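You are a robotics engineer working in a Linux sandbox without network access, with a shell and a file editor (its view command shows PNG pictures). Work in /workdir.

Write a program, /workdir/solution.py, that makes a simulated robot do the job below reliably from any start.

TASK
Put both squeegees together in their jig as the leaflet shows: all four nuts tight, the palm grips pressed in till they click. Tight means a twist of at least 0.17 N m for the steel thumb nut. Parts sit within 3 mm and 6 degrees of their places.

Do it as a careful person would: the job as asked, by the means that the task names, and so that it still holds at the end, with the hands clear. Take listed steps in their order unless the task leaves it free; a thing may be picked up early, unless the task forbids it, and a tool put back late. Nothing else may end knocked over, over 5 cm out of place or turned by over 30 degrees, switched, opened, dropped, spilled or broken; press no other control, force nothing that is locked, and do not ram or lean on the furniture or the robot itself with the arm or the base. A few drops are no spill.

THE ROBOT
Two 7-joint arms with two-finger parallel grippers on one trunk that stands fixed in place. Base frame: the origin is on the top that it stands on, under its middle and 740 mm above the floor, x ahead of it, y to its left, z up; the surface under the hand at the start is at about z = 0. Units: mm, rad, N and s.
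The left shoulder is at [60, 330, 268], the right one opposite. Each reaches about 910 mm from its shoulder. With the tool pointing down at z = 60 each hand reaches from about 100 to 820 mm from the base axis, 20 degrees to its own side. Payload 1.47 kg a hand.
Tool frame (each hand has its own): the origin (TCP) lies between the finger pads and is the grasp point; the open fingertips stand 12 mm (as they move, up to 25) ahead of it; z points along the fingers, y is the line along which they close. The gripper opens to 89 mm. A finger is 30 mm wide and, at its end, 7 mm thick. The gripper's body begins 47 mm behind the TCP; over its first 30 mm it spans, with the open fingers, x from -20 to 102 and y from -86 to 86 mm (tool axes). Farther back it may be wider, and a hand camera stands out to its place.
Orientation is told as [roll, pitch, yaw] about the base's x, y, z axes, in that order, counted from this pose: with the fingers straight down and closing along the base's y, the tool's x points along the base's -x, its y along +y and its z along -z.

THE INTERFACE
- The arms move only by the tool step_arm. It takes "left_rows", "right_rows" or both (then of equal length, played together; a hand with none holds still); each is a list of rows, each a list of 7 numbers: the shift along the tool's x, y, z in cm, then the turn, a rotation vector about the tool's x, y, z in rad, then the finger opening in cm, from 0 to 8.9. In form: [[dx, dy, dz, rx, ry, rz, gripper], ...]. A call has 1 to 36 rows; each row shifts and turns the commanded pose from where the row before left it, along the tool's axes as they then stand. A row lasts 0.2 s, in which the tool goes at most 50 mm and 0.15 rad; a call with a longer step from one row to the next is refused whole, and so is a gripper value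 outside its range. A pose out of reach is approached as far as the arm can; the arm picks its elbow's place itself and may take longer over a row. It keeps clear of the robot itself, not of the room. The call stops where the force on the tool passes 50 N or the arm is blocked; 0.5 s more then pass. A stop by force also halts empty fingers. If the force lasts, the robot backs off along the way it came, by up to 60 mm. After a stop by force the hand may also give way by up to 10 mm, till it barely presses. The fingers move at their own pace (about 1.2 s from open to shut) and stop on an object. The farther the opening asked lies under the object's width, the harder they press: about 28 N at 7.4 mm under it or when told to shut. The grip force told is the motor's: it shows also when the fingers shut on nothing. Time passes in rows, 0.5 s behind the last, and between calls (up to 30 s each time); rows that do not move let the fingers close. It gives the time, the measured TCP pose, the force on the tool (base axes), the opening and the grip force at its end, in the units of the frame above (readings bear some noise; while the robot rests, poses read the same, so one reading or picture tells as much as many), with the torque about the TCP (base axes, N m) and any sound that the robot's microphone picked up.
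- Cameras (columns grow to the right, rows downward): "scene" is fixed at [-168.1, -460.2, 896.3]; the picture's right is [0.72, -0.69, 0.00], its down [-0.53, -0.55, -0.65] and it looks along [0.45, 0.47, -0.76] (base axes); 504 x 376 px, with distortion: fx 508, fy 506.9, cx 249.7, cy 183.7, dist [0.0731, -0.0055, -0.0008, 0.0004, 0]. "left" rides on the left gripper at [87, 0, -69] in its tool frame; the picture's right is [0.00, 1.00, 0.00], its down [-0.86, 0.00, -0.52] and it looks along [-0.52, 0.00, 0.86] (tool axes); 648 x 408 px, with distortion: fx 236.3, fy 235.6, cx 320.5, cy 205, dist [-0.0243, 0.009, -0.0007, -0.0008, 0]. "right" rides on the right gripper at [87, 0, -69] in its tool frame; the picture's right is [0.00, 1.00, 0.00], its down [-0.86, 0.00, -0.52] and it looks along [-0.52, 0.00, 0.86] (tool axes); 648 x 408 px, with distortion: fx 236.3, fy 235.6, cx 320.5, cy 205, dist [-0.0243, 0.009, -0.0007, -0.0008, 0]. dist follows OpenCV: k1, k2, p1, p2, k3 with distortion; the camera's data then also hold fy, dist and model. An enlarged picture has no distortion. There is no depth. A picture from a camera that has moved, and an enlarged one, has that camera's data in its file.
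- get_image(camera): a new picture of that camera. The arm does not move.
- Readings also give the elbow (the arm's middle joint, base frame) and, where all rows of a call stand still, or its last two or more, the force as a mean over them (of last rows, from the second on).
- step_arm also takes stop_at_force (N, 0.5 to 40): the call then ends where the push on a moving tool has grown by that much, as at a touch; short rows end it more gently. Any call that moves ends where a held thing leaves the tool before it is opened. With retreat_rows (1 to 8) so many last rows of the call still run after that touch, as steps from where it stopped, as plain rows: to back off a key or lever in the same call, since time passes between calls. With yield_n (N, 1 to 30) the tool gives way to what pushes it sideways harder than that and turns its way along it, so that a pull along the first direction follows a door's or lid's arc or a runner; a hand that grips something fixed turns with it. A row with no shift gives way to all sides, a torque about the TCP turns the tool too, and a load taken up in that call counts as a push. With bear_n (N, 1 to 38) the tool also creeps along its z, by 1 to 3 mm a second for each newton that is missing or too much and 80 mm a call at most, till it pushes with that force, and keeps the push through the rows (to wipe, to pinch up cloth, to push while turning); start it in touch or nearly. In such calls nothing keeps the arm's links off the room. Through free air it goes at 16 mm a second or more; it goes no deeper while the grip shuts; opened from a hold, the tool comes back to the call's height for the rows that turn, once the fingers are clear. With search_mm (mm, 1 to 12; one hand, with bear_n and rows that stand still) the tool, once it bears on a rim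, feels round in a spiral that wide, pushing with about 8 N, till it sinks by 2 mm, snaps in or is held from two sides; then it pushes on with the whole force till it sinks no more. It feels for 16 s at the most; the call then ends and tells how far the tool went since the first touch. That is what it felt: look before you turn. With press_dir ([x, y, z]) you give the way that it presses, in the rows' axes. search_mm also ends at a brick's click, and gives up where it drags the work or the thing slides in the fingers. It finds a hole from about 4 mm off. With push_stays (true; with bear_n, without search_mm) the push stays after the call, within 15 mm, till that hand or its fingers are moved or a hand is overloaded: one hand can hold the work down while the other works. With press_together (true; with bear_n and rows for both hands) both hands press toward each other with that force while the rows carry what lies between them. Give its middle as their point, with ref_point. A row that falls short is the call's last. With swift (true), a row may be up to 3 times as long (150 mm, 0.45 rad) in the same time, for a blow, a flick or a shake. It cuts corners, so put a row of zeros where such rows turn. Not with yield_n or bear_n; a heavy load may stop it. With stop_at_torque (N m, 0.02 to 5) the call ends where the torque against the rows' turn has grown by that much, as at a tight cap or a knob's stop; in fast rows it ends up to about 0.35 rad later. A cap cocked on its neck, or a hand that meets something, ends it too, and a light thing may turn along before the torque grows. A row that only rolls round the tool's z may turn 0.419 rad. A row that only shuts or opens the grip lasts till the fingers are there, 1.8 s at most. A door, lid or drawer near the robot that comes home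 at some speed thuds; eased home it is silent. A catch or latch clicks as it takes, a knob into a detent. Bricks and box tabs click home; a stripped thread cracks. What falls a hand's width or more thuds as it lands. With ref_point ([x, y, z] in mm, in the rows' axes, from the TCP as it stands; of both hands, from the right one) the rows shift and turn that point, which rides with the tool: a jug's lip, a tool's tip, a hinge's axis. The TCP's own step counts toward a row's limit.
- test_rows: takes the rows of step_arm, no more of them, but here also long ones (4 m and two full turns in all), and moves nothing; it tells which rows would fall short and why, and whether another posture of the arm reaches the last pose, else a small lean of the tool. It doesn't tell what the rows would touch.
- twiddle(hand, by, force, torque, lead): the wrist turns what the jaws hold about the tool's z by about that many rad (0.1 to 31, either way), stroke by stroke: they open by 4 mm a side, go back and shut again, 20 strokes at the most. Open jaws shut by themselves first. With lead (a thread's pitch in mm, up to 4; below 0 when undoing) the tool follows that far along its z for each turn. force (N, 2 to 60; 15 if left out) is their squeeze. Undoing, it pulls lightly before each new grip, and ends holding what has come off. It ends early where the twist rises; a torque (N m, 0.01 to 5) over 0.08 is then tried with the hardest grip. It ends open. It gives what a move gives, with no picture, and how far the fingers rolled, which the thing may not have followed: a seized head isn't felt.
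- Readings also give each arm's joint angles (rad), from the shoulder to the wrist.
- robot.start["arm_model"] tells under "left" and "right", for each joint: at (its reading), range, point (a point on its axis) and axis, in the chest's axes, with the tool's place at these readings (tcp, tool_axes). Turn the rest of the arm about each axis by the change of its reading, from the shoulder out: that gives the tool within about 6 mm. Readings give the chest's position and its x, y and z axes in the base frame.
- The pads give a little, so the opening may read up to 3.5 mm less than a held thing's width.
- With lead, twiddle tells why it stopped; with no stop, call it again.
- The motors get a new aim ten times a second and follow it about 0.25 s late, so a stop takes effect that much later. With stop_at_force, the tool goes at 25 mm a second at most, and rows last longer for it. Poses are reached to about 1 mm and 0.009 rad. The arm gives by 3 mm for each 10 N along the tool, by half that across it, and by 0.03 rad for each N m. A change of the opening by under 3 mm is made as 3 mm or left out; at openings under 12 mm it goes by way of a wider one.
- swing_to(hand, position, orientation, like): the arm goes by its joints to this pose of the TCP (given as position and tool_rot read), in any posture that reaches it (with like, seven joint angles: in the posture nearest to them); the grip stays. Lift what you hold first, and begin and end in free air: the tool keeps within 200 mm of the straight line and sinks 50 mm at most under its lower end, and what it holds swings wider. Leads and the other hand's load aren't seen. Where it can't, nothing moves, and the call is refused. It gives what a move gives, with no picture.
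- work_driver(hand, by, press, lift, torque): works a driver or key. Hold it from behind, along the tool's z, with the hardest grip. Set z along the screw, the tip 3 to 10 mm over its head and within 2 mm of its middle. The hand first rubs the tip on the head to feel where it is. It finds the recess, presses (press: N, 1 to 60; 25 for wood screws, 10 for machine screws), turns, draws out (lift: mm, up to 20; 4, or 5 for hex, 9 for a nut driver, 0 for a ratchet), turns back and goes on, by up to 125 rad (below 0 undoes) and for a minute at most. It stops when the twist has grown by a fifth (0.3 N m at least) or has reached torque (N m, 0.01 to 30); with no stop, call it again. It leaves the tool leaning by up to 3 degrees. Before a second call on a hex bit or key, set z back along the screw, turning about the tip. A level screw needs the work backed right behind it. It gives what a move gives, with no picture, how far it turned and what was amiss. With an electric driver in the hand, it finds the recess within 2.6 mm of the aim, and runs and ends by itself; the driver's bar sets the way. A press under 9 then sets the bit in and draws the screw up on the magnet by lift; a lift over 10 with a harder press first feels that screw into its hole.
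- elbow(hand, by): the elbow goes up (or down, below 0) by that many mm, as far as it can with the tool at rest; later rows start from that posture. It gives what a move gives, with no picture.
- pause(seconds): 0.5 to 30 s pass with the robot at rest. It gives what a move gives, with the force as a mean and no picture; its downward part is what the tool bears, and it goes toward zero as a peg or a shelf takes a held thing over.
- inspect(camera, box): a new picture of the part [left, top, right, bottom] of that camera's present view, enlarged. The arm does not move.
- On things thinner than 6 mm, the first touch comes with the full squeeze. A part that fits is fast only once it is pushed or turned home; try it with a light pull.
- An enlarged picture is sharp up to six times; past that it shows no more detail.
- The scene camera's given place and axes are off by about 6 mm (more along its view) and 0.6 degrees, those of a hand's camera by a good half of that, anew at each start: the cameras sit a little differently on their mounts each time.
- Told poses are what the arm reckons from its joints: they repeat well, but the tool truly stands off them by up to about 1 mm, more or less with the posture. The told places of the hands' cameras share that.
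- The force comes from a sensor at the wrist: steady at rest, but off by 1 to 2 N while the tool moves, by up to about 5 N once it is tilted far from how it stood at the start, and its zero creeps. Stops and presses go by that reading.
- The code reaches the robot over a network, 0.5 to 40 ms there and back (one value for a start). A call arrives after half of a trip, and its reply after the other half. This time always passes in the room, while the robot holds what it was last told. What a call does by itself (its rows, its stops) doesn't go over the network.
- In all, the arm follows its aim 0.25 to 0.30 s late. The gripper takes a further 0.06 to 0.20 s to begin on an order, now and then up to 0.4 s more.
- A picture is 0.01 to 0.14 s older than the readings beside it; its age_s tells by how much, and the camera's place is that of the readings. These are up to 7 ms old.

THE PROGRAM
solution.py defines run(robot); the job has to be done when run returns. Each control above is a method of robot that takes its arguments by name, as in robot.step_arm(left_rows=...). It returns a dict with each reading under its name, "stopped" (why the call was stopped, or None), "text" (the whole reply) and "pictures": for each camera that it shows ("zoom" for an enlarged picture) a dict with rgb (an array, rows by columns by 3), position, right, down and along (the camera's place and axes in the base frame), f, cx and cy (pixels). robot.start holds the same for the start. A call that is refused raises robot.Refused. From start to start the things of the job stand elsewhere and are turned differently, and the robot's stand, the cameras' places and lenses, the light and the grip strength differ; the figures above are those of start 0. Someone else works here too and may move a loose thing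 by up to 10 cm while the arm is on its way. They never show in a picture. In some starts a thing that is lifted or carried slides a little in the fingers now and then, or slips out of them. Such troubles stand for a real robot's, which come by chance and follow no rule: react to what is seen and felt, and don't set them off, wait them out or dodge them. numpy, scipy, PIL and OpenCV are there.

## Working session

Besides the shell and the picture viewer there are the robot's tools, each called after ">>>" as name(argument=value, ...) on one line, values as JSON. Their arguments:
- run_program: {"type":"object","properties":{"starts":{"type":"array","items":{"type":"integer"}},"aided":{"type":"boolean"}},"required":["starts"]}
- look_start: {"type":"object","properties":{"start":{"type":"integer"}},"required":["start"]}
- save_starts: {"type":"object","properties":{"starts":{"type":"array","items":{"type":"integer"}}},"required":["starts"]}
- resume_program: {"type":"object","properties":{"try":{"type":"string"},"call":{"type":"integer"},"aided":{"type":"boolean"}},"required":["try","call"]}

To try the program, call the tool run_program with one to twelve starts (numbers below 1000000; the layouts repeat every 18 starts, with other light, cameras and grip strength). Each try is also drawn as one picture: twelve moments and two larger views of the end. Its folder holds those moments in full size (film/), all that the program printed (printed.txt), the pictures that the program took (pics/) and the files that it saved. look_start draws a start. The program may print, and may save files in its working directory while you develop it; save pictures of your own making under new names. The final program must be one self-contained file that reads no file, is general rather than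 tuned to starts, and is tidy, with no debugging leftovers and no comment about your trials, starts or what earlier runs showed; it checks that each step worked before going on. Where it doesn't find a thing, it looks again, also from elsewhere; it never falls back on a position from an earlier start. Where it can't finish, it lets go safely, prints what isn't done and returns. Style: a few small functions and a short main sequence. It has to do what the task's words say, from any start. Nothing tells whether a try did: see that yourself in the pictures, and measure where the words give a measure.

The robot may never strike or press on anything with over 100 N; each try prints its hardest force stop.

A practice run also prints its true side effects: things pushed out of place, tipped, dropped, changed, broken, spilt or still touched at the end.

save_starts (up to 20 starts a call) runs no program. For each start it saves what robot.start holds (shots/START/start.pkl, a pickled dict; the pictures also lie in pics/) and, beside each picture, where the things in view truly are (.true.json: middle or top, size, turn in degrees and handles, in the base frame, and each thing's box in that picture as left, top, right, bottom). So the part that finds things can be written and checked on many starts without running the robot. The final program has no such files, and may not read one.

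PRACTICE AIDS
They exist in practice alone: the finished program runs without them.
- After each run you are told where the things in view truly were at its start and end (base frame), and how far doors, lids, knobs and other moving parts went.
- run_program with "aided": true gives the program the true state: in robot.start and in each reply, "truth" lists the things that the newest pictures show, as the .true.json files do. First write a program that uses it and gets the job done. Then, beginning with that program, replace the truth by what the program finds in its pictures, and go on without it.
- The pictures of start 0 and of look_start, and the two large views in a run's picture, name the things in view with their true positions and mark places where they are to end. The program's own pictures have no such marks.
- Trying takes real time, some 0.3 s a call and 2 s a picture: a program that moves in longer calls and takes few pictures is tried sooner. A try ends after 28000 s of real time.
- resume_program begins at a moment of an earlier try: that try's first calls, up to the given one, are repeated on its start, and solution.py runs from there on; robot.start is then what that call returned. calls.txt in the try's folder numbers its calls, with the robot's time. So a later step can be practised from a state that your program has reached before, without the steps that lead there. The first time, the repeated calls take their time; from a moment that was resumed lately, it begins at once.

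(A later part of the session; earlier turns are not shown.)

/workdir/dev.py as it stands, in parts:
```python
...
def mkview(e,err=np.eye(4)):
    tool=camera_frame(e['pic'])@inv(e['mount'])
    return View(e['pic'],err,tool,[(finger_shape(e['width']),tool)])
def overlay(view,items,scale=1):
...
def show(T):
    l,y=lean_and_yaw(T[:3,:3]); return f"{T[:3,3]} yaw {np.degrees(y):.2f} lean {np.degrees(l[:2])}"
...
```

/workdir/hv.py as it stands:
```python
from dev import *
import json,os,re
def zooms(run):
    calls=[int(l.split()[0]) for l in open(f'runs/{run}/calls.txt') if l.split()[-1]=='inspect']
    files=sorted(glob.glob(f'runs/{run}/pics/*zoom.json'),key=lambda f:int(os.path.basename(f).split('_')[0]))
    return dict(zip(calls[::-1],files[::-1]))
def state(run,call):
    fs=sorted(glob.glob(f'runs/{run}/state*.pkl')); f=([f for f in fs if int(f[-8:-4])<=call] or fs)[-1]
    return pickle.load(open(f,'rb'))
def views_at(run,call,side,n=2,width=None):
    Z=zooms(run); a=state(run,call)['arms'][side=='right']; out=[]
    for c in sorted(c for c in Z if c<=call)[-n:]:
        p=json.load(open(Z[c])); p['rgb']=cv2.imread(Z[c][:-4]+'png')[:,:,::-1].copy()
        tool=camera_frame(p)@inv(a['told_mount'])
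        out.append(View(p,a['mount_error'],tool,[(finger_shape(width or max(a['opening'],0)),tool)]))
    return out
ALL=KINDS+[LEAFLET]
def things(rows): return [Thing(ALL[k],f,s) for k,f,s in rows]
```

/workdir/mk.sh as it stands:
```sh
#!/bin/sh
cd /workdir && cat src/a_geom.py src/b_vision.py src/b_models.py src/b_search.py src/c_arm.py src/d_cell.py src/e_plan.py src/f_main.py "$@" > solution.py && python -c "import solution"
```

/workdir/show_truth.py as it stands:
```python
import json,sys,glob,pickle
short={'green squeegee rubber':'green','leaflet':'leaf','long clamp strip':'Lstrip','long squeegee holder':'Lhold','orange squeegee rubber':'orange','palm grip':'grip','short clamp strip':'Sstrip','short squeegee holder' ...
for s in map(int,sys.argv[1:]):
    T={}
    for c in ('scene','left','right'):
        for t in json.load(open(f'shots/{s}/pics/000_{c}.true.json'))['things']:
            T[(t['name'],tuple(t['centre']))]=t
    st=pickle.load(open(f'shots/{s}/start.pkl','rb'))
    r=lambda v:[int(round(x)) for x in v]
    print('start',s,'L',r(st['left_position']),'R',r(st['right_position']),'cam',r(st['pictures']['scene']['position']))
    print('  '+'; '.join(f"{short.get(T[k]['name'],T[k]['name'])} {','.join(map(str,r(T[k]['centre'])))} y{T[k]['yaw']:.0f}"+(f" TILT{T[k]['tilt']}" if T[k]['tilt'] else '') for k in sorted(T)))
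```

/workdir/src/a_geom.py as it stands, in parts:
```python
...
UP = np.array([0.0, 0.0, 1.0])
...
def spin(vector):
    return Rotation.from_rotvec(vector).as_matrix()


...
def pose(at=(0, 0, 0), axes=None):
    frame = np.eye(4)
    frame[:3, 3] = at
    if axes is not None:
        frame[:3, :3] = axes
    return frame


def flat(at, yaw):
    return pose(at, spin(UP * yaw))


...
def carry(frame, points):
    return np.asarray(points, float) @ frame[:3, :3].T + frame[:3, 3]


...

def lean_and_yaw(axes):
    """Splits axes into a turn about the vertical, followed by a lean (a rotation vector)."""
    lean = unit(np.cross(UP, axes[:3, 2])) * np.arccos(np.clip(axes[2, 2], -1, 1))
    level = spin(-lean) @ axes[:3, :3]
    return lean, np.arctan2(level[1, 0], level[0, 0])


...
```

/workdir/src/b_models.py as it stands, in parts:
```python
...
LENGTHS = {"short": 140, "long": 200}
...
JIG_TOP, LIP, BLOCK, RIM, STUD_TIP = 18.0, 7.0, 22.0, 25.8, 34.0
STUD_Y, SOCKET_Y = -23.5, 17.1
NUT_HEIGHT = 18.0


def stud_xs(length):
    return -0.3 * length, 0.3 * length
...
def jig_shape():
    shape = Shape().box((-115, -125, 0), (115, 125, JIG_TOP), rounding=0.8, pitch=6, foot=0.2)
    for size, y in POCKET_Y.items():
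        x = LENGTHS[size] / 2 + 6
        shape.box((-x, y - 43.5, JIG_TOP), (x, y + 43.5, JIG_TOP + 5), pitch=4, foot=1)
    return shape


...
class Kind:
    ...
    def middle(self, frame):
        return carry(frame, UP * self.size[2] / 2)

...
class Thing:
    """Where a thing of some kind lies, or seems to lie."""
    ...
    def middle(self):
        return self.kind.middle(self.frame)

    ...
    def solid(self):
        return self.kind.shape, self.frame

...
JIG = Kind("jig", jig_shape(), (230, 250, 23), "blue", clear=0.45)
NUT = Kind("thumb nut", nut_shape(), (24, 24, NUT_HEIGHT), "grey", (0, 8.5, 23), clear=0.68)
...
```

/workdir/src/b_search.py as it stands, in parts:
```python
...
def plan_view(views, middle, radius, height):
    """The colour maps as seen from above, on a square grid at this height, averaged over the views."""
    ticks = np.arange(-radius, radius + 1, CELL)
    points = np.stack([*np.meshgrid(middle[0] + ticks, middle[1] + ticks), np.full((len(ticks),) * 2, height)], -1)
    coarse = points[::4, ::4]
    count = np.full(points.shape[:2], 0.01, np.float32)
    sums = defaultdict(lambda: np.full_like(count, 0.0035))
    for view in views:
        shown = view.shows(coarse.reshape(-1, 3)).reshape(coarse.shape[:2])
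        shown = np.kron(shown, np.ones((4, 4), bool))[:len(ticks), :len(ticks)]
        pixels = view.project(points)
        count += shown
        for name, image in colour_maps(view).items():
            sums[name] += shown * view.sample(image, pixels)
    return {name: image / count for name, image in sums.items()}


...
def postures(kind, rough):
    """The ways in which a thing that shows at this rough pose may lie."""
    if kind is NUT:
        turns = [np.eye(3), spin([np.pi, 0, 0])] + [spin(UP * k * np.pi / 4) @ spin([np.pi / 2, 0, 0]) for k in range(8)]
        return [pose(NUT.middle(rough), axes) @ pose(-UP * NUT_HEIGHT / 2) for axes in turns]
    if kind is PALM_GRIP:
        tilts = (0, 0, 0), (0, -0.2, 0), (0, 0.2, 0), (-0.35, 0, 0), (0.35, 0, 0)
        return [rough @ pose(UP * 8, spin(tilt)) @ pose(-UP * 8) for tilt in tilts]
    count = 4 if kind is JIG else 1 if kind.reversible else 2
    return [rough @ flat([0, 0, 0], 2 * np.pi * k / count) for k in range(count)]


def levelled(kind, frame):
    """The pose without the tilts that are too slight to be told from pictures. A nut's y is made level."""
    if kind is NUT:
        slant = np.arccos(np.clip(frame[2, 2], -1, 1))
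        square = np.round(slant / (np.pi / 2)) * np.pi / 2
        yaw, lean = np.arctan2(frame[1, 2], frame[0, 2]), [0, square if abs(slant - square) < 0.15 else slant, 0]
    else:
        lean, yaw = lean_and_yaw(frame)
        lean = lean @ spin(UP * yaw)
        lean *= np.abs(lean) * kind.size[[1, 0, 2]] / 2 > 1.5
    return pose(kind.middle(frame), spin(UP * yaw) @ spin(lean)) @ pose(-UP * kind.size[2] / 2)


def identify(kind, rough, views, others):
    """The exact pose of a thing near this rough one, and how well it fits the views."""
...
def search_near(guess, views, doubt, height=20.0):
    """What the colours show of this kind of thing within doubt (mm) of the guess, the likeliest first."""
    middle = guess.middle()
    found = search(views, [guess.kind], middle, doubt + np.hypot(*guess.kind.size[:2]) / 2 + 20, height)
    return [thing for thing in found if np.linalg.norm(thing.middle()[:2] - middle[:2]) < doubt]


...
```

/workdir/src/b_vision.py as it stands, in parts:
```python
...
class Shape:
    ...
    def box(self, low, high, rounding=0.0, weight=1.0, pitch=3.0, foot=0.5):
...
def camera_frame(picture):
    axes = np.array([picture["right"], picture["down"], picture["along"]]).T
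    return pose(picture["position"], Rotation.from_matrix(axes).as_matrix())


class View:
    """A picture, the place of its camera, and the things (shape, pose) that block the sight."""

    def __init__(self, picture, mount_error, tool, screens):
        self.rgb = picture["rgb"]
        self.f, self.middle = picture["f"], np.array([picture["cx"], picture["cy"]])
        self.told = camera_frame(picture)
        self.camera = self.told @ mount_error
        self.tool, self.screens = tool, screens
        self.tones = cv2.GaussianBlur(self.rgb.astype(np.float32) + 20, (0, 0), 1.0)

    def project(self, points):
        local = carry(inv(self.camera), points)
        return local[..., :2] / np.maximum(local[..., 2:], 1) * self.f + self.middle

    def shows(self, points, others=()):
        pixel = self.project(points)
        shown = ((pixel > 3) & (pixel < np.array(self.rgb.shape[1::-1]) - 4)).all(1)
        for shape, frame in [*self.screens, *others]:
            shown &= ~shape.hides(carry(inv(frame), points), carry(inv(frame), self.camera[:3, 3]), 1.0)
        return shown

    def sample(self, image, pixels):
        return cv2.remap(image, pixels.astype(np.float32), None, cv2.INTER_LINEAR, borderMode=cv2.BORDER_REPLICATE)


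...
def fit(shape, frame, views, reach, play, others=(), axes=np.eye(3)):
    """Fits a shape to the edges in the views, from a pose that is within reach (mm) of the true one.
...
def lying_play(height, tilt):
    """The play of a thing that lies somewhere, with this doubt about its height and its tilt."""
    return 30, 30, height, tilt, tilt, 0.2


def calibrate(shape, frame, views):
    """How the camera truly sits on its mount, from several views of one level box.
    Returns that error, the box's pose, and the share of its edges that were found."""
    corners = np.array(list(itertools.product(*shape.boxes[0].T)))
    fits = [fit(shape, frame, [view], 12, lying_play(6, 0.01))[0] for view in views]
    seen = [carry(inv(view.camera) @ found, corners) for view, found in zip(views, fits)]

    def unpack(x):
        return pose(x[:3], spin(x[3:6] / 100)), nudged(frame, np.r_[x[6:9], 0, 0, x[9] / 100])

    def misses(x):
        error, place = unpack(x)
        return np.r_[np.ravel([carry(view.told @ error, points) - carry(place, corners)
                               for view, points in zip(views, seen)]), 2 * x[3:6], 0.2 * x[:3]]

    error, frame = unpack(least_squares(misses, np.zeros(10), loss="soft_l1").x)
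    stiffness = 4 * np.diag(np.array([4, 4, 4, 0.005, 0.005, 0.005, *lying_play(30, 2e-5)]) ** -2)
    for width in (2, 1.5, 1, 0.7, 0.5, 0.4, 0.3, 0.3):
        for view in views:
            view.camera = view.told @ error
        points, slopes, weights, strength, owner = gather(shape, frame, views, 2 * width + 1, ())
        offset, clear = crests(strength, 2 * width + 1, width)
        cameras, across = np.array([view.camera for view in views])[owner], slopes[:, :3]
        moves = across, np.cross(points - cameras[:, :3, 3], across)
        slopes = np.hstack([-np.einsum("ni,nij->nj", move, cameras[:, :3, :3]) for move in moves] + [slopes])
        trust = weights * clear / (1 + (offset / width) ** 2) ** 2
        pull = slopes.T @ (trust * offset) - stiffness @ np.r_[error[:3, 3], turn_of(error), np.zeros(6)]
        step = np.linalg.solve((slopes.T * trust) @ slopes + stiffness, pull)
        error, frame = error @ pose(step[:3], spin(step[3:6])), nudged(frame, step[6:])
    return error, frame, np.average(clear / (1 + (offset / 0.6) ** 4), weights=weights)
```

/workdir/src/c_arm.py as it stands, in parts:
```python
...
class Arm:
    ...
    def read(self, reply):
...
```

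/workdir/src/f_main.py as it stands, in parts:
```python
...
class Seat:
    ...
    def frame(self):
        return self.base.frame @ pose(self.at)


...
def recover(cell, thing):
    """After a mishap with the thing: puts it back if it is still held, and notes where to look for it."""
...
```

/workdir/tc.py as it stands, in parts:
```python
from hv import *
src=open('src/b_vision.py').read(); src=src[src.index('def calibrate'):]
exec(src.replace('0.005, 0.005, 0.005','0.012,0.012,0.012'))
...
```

View /workdir/v/m1.png

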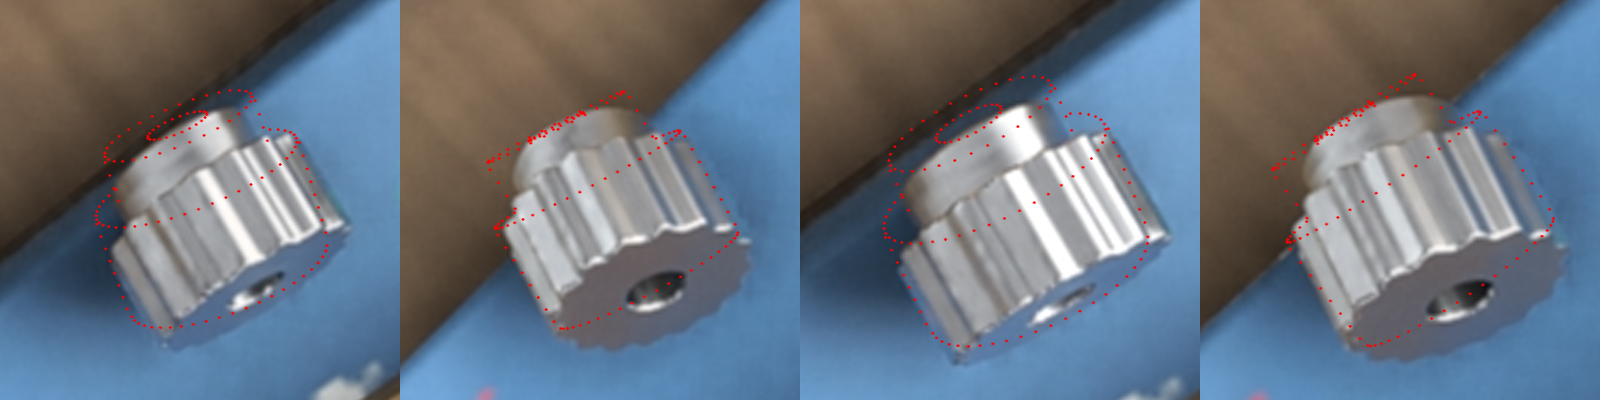

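```bash
cd /workdir
cp -r src src_old2 && python - <<'E'
import re
def sub(f,a,b,n=1):
    s=open(f).read(); assert s.count(a)>=1,(f,a); open(f,'w').write(s.replace(a,b) if n==0 else s.replace(a,b,n))
f='src/b_vision.py'
sub(f,'''    """A picture, the place of its camera, and the things (shape, pose) that block the sight."""

    def __init__(self, picture, mount_error, tool, screens):
        self.rgb = picture["rgb"]
        self.f, self.middle = picture["f"], np.array([picture["cx"], picture["cy"]])
        self.told = camera_frame(picture)
        self.camera = self.told @ mount_error
        self.tool, self.screens = tool, screens
''','''    """A picture, the pose of its camera, and the things (shape, pose) that block the sight."""

    def __init__(self, picture, camera, screens):
        self.rgb = picture["rgb"]
        self.f, self.middle = picture["f"], np.array([picture["cx"], picture["cy"]])
        self.camera, self.screens = camera, screens
''')
sub(f,'''    Returns that error, the box's pose, and the share of its edges that were found."""
    corners = np.array(list(itertools.product(*shape.boxes[0].T)))
''','''    Returns that error, the box's pose, and the share of its edges that the worst view shows."""
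    corners, told = np.array(list(itertools.product(*shape.boxes[0].T))), [view.camera for view in views]
''')
sub(f,'''np.ravel([carry(view.told @ error, points) - carry(place, corners)
                               for view, points in zip(views, seen)])''','''np.ravel([carry(camera @ error, points) - carry(place, corners)
                               for camera, points in zip(told, seen)])''')
sub(f,'0.005, 0.005, 0.005','0.012, 0.012, 0.012')
sub(f,'''        for view in views:
            view.camera = view.told @ error
''','''        for view, camera in zip(views, told):
            view.camera = camera @ error
''')
sub(f,'''    return error, frame, np.average(clear / (1 + (offset / 0.6) ** 4), weights=weights)''',
'''    found = np.bincount(owner, weights * clear / (1 + (offset / 0.8) ** 4)) / (np.bincount(owner, weights) + 1e-9)
    return error, frame, found.min()''')
f='src/b_models.py'
sub(f,'''        x = LENGTHS[size] / 2 + 6
        shape.box((-x, y - 43.5, JIG_TOP), (x, y + 43.5, JIG_TOP + 5), pitch=4, foot=1)
''','''        x = LENGTHS[size] / 2 + 0.75
        walls = [(-x - 5.25, y + start, x + 5.25, y + start + 5.25) for start in (-43.5, 38.25)]
        walls += [(start, y - 38.25, start + 5.25, y + 38.25) for start in (-x - 5.25, x)]
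        for left, front, right, back in walls:
            shape.box((left, front, JIG_TOP), (right, back, JIG_TOP + 5), pitch=5, foot=1)
''')
sub(f,'''NUT_HEIGHT = 18.0
''','''NUT_HEIGHT = 18.0
NUT_RIMS = (8.4, 0), (11.5, 6), (11.5, NUT_HEIGHT)      # radius and height of the collar's and the head's rims
NUT_SLANTS = 0.0, 1.1, np.pi / 2, np.pi                 # it rests on its collar, on two rims, on its side or its head
''')
f='src/b_search.py'
sub(f,'''        turns = [np.eye(3), spin([np.pi, 0, 0])] + [spin(UP * k * np.pi / 4) @ spin([np.pi / 2, 0, 0]) for k in range(8)]
''','''        turns = [spin(UP * k * np.pi / 5) @ spin([0, slant, 0])
                 for slant in NUT_SLANTS for k in range(10 if np.sin(slant) > 0.1 else 1)]
''')
sub(f,'''        slant = np.arccos(np.clip(frame[2, 2], -1, 1))
        square = np.round(slant / (np.pi / 2)) * np.pi / 2
        yaw, lean = np.arctan2(frame[1, 2], frame[0, 2]), [0, square if abs(slant - square) < 0.15 else slant, 0]
''','''        slant = next((rest for rest in NUT_SLANTS if abs(slant_of(frame) - rest) < 0.15), slant_of(frame))
        yaw, lean = np.arctan2(frame[1, 2], frame[0, 2]), [0, slant, 0]
''')
sub(f,'''    return {name: image / count for name, image in sums.items()}
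''','''    maps = defaultdict(lambda: np.zeros_like(count), {name: image / count for name, image in sums.items()})
    maps["blue"] = cv2.morphologyEx(maps["blue"], cv2.MORPH_CLOSE, np.ones((9, 9)))     # over the pockets' walls
    return maps
''')
f='src/a_geom.py'
sub(f,'''def lean_and_yaw(axes):''','''def slant_of(frame):
    """How far the frame's z leans from the vertical."""
    return np.arccos(np.clip(frame[2, 2], -1, 1))


def lean_and_yaw(axes):''')
sub(f,'''* np.arccos(np.clip(axes[2, 2], -1, 1))''','''* slant_of(axes)''')
sub('hv.py',"View(p,a['mount_error'],tool,[","View(p,camera_frame(p)@a['mount_error'] if 'mount_error' in a else tool@a['mount'],[")
sub('dev.py',"return View(e['pic'],err,tool,[","return View(e['pic'],e['tool']@e['mount']@err,[")
E
cat > tj.py <<'E'
from hv import *
import time
for run,call,side,at in (('015_start17',109,'right',[290,-26,6]),('015_start2',109,'right',[368,-120,6]),('015_start14',172,'right',[368,-20,6]),('015_start12',111,'left',[310,324,6])):
    V=views_at(run,call,side); g=Thing(JIG,flat(at,0))
    for h in (20,):
        r=search_near(g,V,22,h)[0]; t0=time.time(); print(run,show(r.frame),round(r.score,2))
        for reach in (7,14):
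            R=[fit(JIG.shape,p,V,reach,lying_play(7,0.1)) for p in postures(JIG,r.frame)]
            print('   ',reach,[(round(float(s),2),F[:3,3].round(0).tolist()) for F,s in R])
S=state('015_start2',476); A=things(S['assembly']); others=[t.solid() for t in A]
for c,at in ((476,[313,-23,32]),(486,[308,-14,16])):
    V=views_at('015_start2',c,'right',2,30); g=Thing(NUT,flat(np.array(at)-UP*9,0))
    for h in (20,12,30,42):
        for r in search_near(g,V,22,h)[:2]:
            t0=time.time(); t=identify(NUT,r.frame,V,others); print(c,h,r.middle(),round(r.score,2),'->',t.middle(),t.frame[:3,2],round(t.score,2),round(time.time()-t0,1))
E
python tj.py
```

```text
015_start17 [292. -26.   7.] yaw 0.00 lean [0. 0.] 0.82
    7 [(0.61, [291.0, -25.0, 0.0]), (0.4, [281.0, -19.0, -17.0]), (0.57, [291.0, -9.0, -0.0]), (0.39, [299.0, -37.0, -1.0])]
    14 [(0.61, [291.0, -25.0, 0.0]), (0.37, [301.0, -28.0, 22.0]), (0.57, [291.0, -9.0, -0.0]), (0.37, [280.0, -35.0, 14.0])]
015_start2 [ 370. -120.    7.] yaw 90.00 lean [0. 0.] 0.83
    7 [(0.58, [385.0, -120.0, -1.0]), (0.31, [365.0, -113.0, 16.0]), (0.6, [369.0, -120.0, -1.0]), (0.34, [362.0, -124.0, 21.0])]
    14 [(0.58, [385.0, -150.0, -3.0]), (0.36, [366.0, -101.0, 15.0]), (0.6, [369.0, -120.0, -1.0]), (0.38, [365.0, -122.0, 17.0])]
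015_start14 [370. -20.   7.] yaw 90.00 lean [0. 0.] 0.8
    7 [(0.58, [385.0, -20.0, -1.0]), (0.32, [365.0, -12.0, 18.0]), (0.56, [370.0, -20.0, -1.0]), (0.37, [365.0, -22.0, 16.0])]
    14 [(0.58, [386.0, -49.0, -2.0]), (0.32, [366.0, -29.0, 1.0]), (0.56, [370.0, -20.0, -1.0]), (0.32, [365.0, -22.0, 18.0])]
015_start12 [322. 328.   7.] yaw 90.00 lean [0. 0.] 0.73
    7 [(0.56, [337.0, 329.0, -1.0]), (0.31, [318.0, 336.0, 17.0]), (0.56, [322.0, 329.0, -1.0]), (0.34, [317.0, 324.0, 18.0])]
    14 [(0.52, [337.0, 295.0, -4.0]), (0.35, [317.0, 334.0, 17.0]), (0.56, [322.0, 329.0, -1.0]), (0.34, [318.0, 326.0, 17.0])]
476 20 [306.  -14.   16.4] 0.9 -> [309.81 -10.69  30.33] [-0.07 -0.89  0.45] 0.79 3.3
476 12 [306.  -16.    8.4] 0.77 -> [308.06 -11.    27.31] [ 0.01 -0.89  0.45] 0.61 2.2
476 30 [308.  -12.   26.4] 0.95 -> [309.87 -10.64  30.48] [-0.07 -0.89  0.45] 0.79 3.8
476 42 [312.   -8.   38.4] 0.83 -> [310.07 -10.55  30.63] [-0.07 -0.89  0.45] 0.77 4.0
486 20 [307.  -13.   16.4] 0.85 -> [309.89 -10.67  29.96] [-0.07 -0.89  0.45] 0.75 3.8
486 12 [307.  -17.    8.4] 0.74 -> [312.65 -16.29   8.37] [ 0.89 -0.01  0.45] 0.73 2.3
486 30 [309.  -11.   26.4] 0.97 -> [309.92 -10.43  30.09] [-0.06 -0.89  0.45] 0.73 3.7
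486 42 [313.   -7.   38.4] 0.82 -> [310.04 -10.2   30.13] [-0.08 -0.89  0.45] 0.7 3.6
```

```bash
cd /workdir && python - <<'E'
def sub(f,a,b,n=1):
    s=open(f).read(); assert s.count(a)>=1,(f,a); open(f,'w').write(s.replace(a,b,n))
f='src/b_models.py'
sub(f,'''        walls = [(-x - 5.25, y + start, x + 5.25, y + start + 5.25) for start in (-43.5, 38.25)]
        walls += [(start, y - 38.25, start + 5.25, y + 38.25) for start in (-x - 5.25, x)]
        for left, front, right, back in walls:
            shape.box((left, front, JIG_TOP), (right, back, JIG_TOP + 5), pitch=5, foot=1)
''','''        for front in (y - 43.5, y + 38.25):
            shape.box((-x - 5.25, front, JIG_TOP), (x + 5.25, front + 5.25, JIG_TOP + 5), weight=0.3, pitch=5, foot=1)
        for left in (-x - 5.25, x):     # only the end walls tell which way round the jig stands
            shape.box((left, y - 38.25, JIG_TOP), (left + 5.25, y + 38.25, JIG_TOP + 5), weight=1.5, pitch=4, foot=1)
''')
E
sed -i '/^S=state/,$d' tj.py; python tj.py
```

```text
015_start17 [292. -26.   7.] yaw 0.00 lean [0. 0.] 0.82
    7 [(0.6, [291.0, -25.0, 0.0]), (0.42, [283.0, -19.0, -8.0]), (0.39, [289.0, -27.0, 8.0]), (0.38, [279.0, -39.0, 13.0])]
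    14 [(0.6, [291.0, -25.0, 0.0]), (0.42, [290.0, -29.0, 9.0]), (0.47, [262.0, -7.0, -3.0]), (0.41, [279.0, -29.0, 29.0])]
015_start2 [ 370. -120.    7.] yaw 90.00 lean [0. 0.] 0.83
    7 [(0.36, [384.0, -135.0, 21.0]), (0.37, [368.0, -121.0, 20.0]), (0.58, [369.0, -120.0, -1.0]), (0.44, [377.0, -129.0, -0.0])]
    14 [(0.43, [380.0, -154.0, 1.0]), (0.37, [365.0, -129.0, 15.0]), (0.58, [369.0, -120.0, -1.0]), (0.4, [349.0, -130.0, 2.0])]
015_start14 [370. -20.   7.] yaw 90.00 lean [0. 0.] 0.8
    7 [(0.39, [384.0, -44.0, 12.0]), (0.4, [378.0, -30.0, -2.0]), (0.54, [370.0, -20.0, -1.0]), (0.43, [379.0, -30.0, -1.0])]
    14 [(0.38, [383.0, -53.0, 3.0]), (0.38, [367.0, -10.0, 18.0]), (0.54, [370.0, -20.0, -1.0]), (0.36, [363.0, -20.0, 18.0])]
015_start12 [322. 328.   7.] yaw 90.00 lean [0. 0.] 0.73
    7 [(0.33, [337.0, 320.0, 27.0]), (0.41, [316.0, 332.0, 21.0]), (0.55, [322.0, 329.0, -1.0]), (0.41, [318.0, 325.0, 19.0])]
    14 [(0.42, [338.0, 300.0, -7.0]), (0.37, [317.0, 338.0, 22.0]), (0.55, [322.0, 329.0, -1.0]), (0.39, [323.0, 321.0, 31.0])]
```

```bash
cd /workdir && grep -E "examine|FIND" runs/015_start2/log.txt | cut -c1-150 | sed -n 14,60p | grep -v FIND; python - <<'E'
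from hv import *
for c in (109,366):
    S=state('015_start2',c); print(c,[(g.middle().round().tolist(),round(g.score,2)) for g in things(S['guesses']) if g.kind is NUT][:12])
E
grep -h "it sank" runs/015_start17/log.txt | cut -c60-400 | head -3; python show_truth.py 2
```

```text
[327 472s] examine short clamp strip [ 314. -416.   18.] 0.98 right -> [ 313.1 -414.8   15. ] y90.0 sc 0.78 | true d[-0.9  0.2  0. ] y-90.0 tilt0
[371 533s] examine thumb nut [ 266. -578.   16.] 0.98 right -> [ 265.1 -567.9   10.2] y-88.8 lean[90.   1.8] sc 0.79 | true d[-0.7  1.1 -0.8] y0.0 til
[394 567s] examine thumb nut [ 265. -576.   10.] 2.0 right -> [ 263.6 -569.4   11.4] y-87.2 lean[89.9  4.4] sc 0.83 | true d[-1.   0.7  0.4] y2.0 tilt
[416 593s] examine thumb nut [ 264. -578.   11.] 2.0 right -> [ 263.7 -569.1   11. ] y-87.6 lean[89.9  3.7] sc 0.82 | true d[-1.   0.9  0. ] y2.0 tilt
[439 620s] examine thumb nut [ 263. -578.   11.] 2.0 right -> [ 262.2 -568.9   11.1] y-86.3 lean[89.8  5.9] sc 0.80 | true d[-0.2  1.1  0.1] y3.0 tilt
[455 642s] examine thumb nut [ 262. -578.   10.] 2.0 right -> [ 267.5 -585.4   17.3] y-35.6 sc 0.79 
[476 680s] examine thumb nut [313. -23.  32.] 2.0 right -> None
[486 694s] examine thumb nut [308. -14.  16.] 0.91 right -> None
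[491 705s] examine thumb nut [108. 186.  16.] 0.95 right -> [106.2 186.9  -0.4] y22.2 sc 0.86 | true d[-1.8 -0.1 -0.4] y-119.0 tilt0
[539 959s] examine thumb nut [410. 532.  16.] 0.62 left -> None
[549 968s] examine thumb nut [383. 521.  16.] 0.36 left -> None
[554 972s] examine thumb nut [498. 532.  16.] 0.6 left -> None
[566 986s] examine thumb nut [ -48. -890.   16.] 0.59 right -> None
[604 1034s] examine thumb nut [ 252. -426.   16.] 0.89 right -> [ 254.2 -425.8    8.2] y-24.5 sc 0.85 | true d[-0.8  0.2  0.2] y169.0 tilt0
[647 1276s] examine thumb nut [308. -12.  16.] 0.85 right -> None
[657 1291s] examine thumb nut [307. -13.  16.] 0.9 right -> None
[668 1304s] examine thumb nut [198. 300.  16.] 0.83 right -> [204.8 298.8  11.7] y177.1 lean[ -4.5 -89.9] sc 0.80 | true d[-1.1  0.2  0.7] y87.0 tilt9
[693 1339s] examine thumb nut [311. -23.  46.] 2.0 right -> None
[703 1354s] examine thumb nut [308. -10.  16.] 0.64 right -> None
[703 1354s] examine thumb nut [ 560. -274.   16.] 0.58 right -> None
[710 1369s] examine thumb nut [ 560. -252.   16.] 0.58 left -> None
[750 1424s] examine thumb nut [310. -10.  16.] 0.7 right -> None
[760 1439s] examine thumb nut [309. -13.  16.] 0.65 right -> None
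[767 1455s] examine thumb nut [496. 500.  16.] 0.65 left -> None
[777 1464s] examine thumb nut [601. 543.  16.] 0.46 left -> None
[782 1468s] examine thumb nut [666. 502.  16.] 0.62 left -> None
109 [([266.0, -578.0, 16.0], 0.98), ([108.0, 186.0, 16.0], 0.95), ([254.0, -428.0, 16.0], 0.9), ([196.0, 300.0, 16.0], 0.87), ([252.0, -128.0, 16.0], 0.66), ([410.0, 532.0, 16.0], 0.62), ([498.0, 532.0, 16.0], 0.6), ([-48.0, -890.0, 16.0], 0.59), ([388.0, 532.0, 16.0], 0.58), ([558.0, -254.0, 16.0], 0.56), ([344.0, 530.0, 16.0], 0.55), ([558.0, -278.0, 16.0], 0.55)]
366 [([266.0, -578.0, 16.0], 0.98), ([108.0, 186.0, 16.0], 0.95), ([254.0, -428.0, 16.0], 0.9), ([196.0, 300.0, 16.0], 0.87), ([252.0, -128.0, 16.0], 0.66), ([410.0, 532.0, 16.0], 0.62), ([498.0, 532.0, 16.0], 0.6), ([-48.0, -890.0, 16.0], 0.59), ([388.0, 532.0, 16.0], 0.58), ([558.0, -254.0, 16.0], 0.56), ([344.0, 530.0, 16.0], 0.55), ([558.0, -278.0, 16.0], 0.55)]
 left  the left tool went since the first touch: [-2.4, 0.6, -5.1] / stopped in row 5 (left hand): it sank and bears again, or is held from two sides
 right  the right tool went since the first touch: [-0.5, -0.3, -3.5] / stopped in row 5 (right hand): it sank and bears again, or is held from two sides
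 left  the left tool went since the first touch: [-2.3, 2.1, -14.5] / stopped in row 5 (left hand): it sank and bears again, or is held from two sides
start 2 L [462, -38, 253] R [227, -694, 270] cam [-564, -1162, 463]
  green 389,-415,20 y-90; leaf 655,-120,133 y-90; Lstrip 314,175,19 y-90; Lhold 564,241,24 y121 TILT5; orange 389,175,20 y-90; grip 242,57,16 y8; grip 250,-345,16 y-90; Sstrip 314,-415,19 y-90; Shold 514,-542,25 y68; jig 370,-120,12 y-90; board 380,-415,8 y-90; board 380,175,8 y-90; nut 255,-426,17 y169; nut 266,-578,11 y0 TILT90
```

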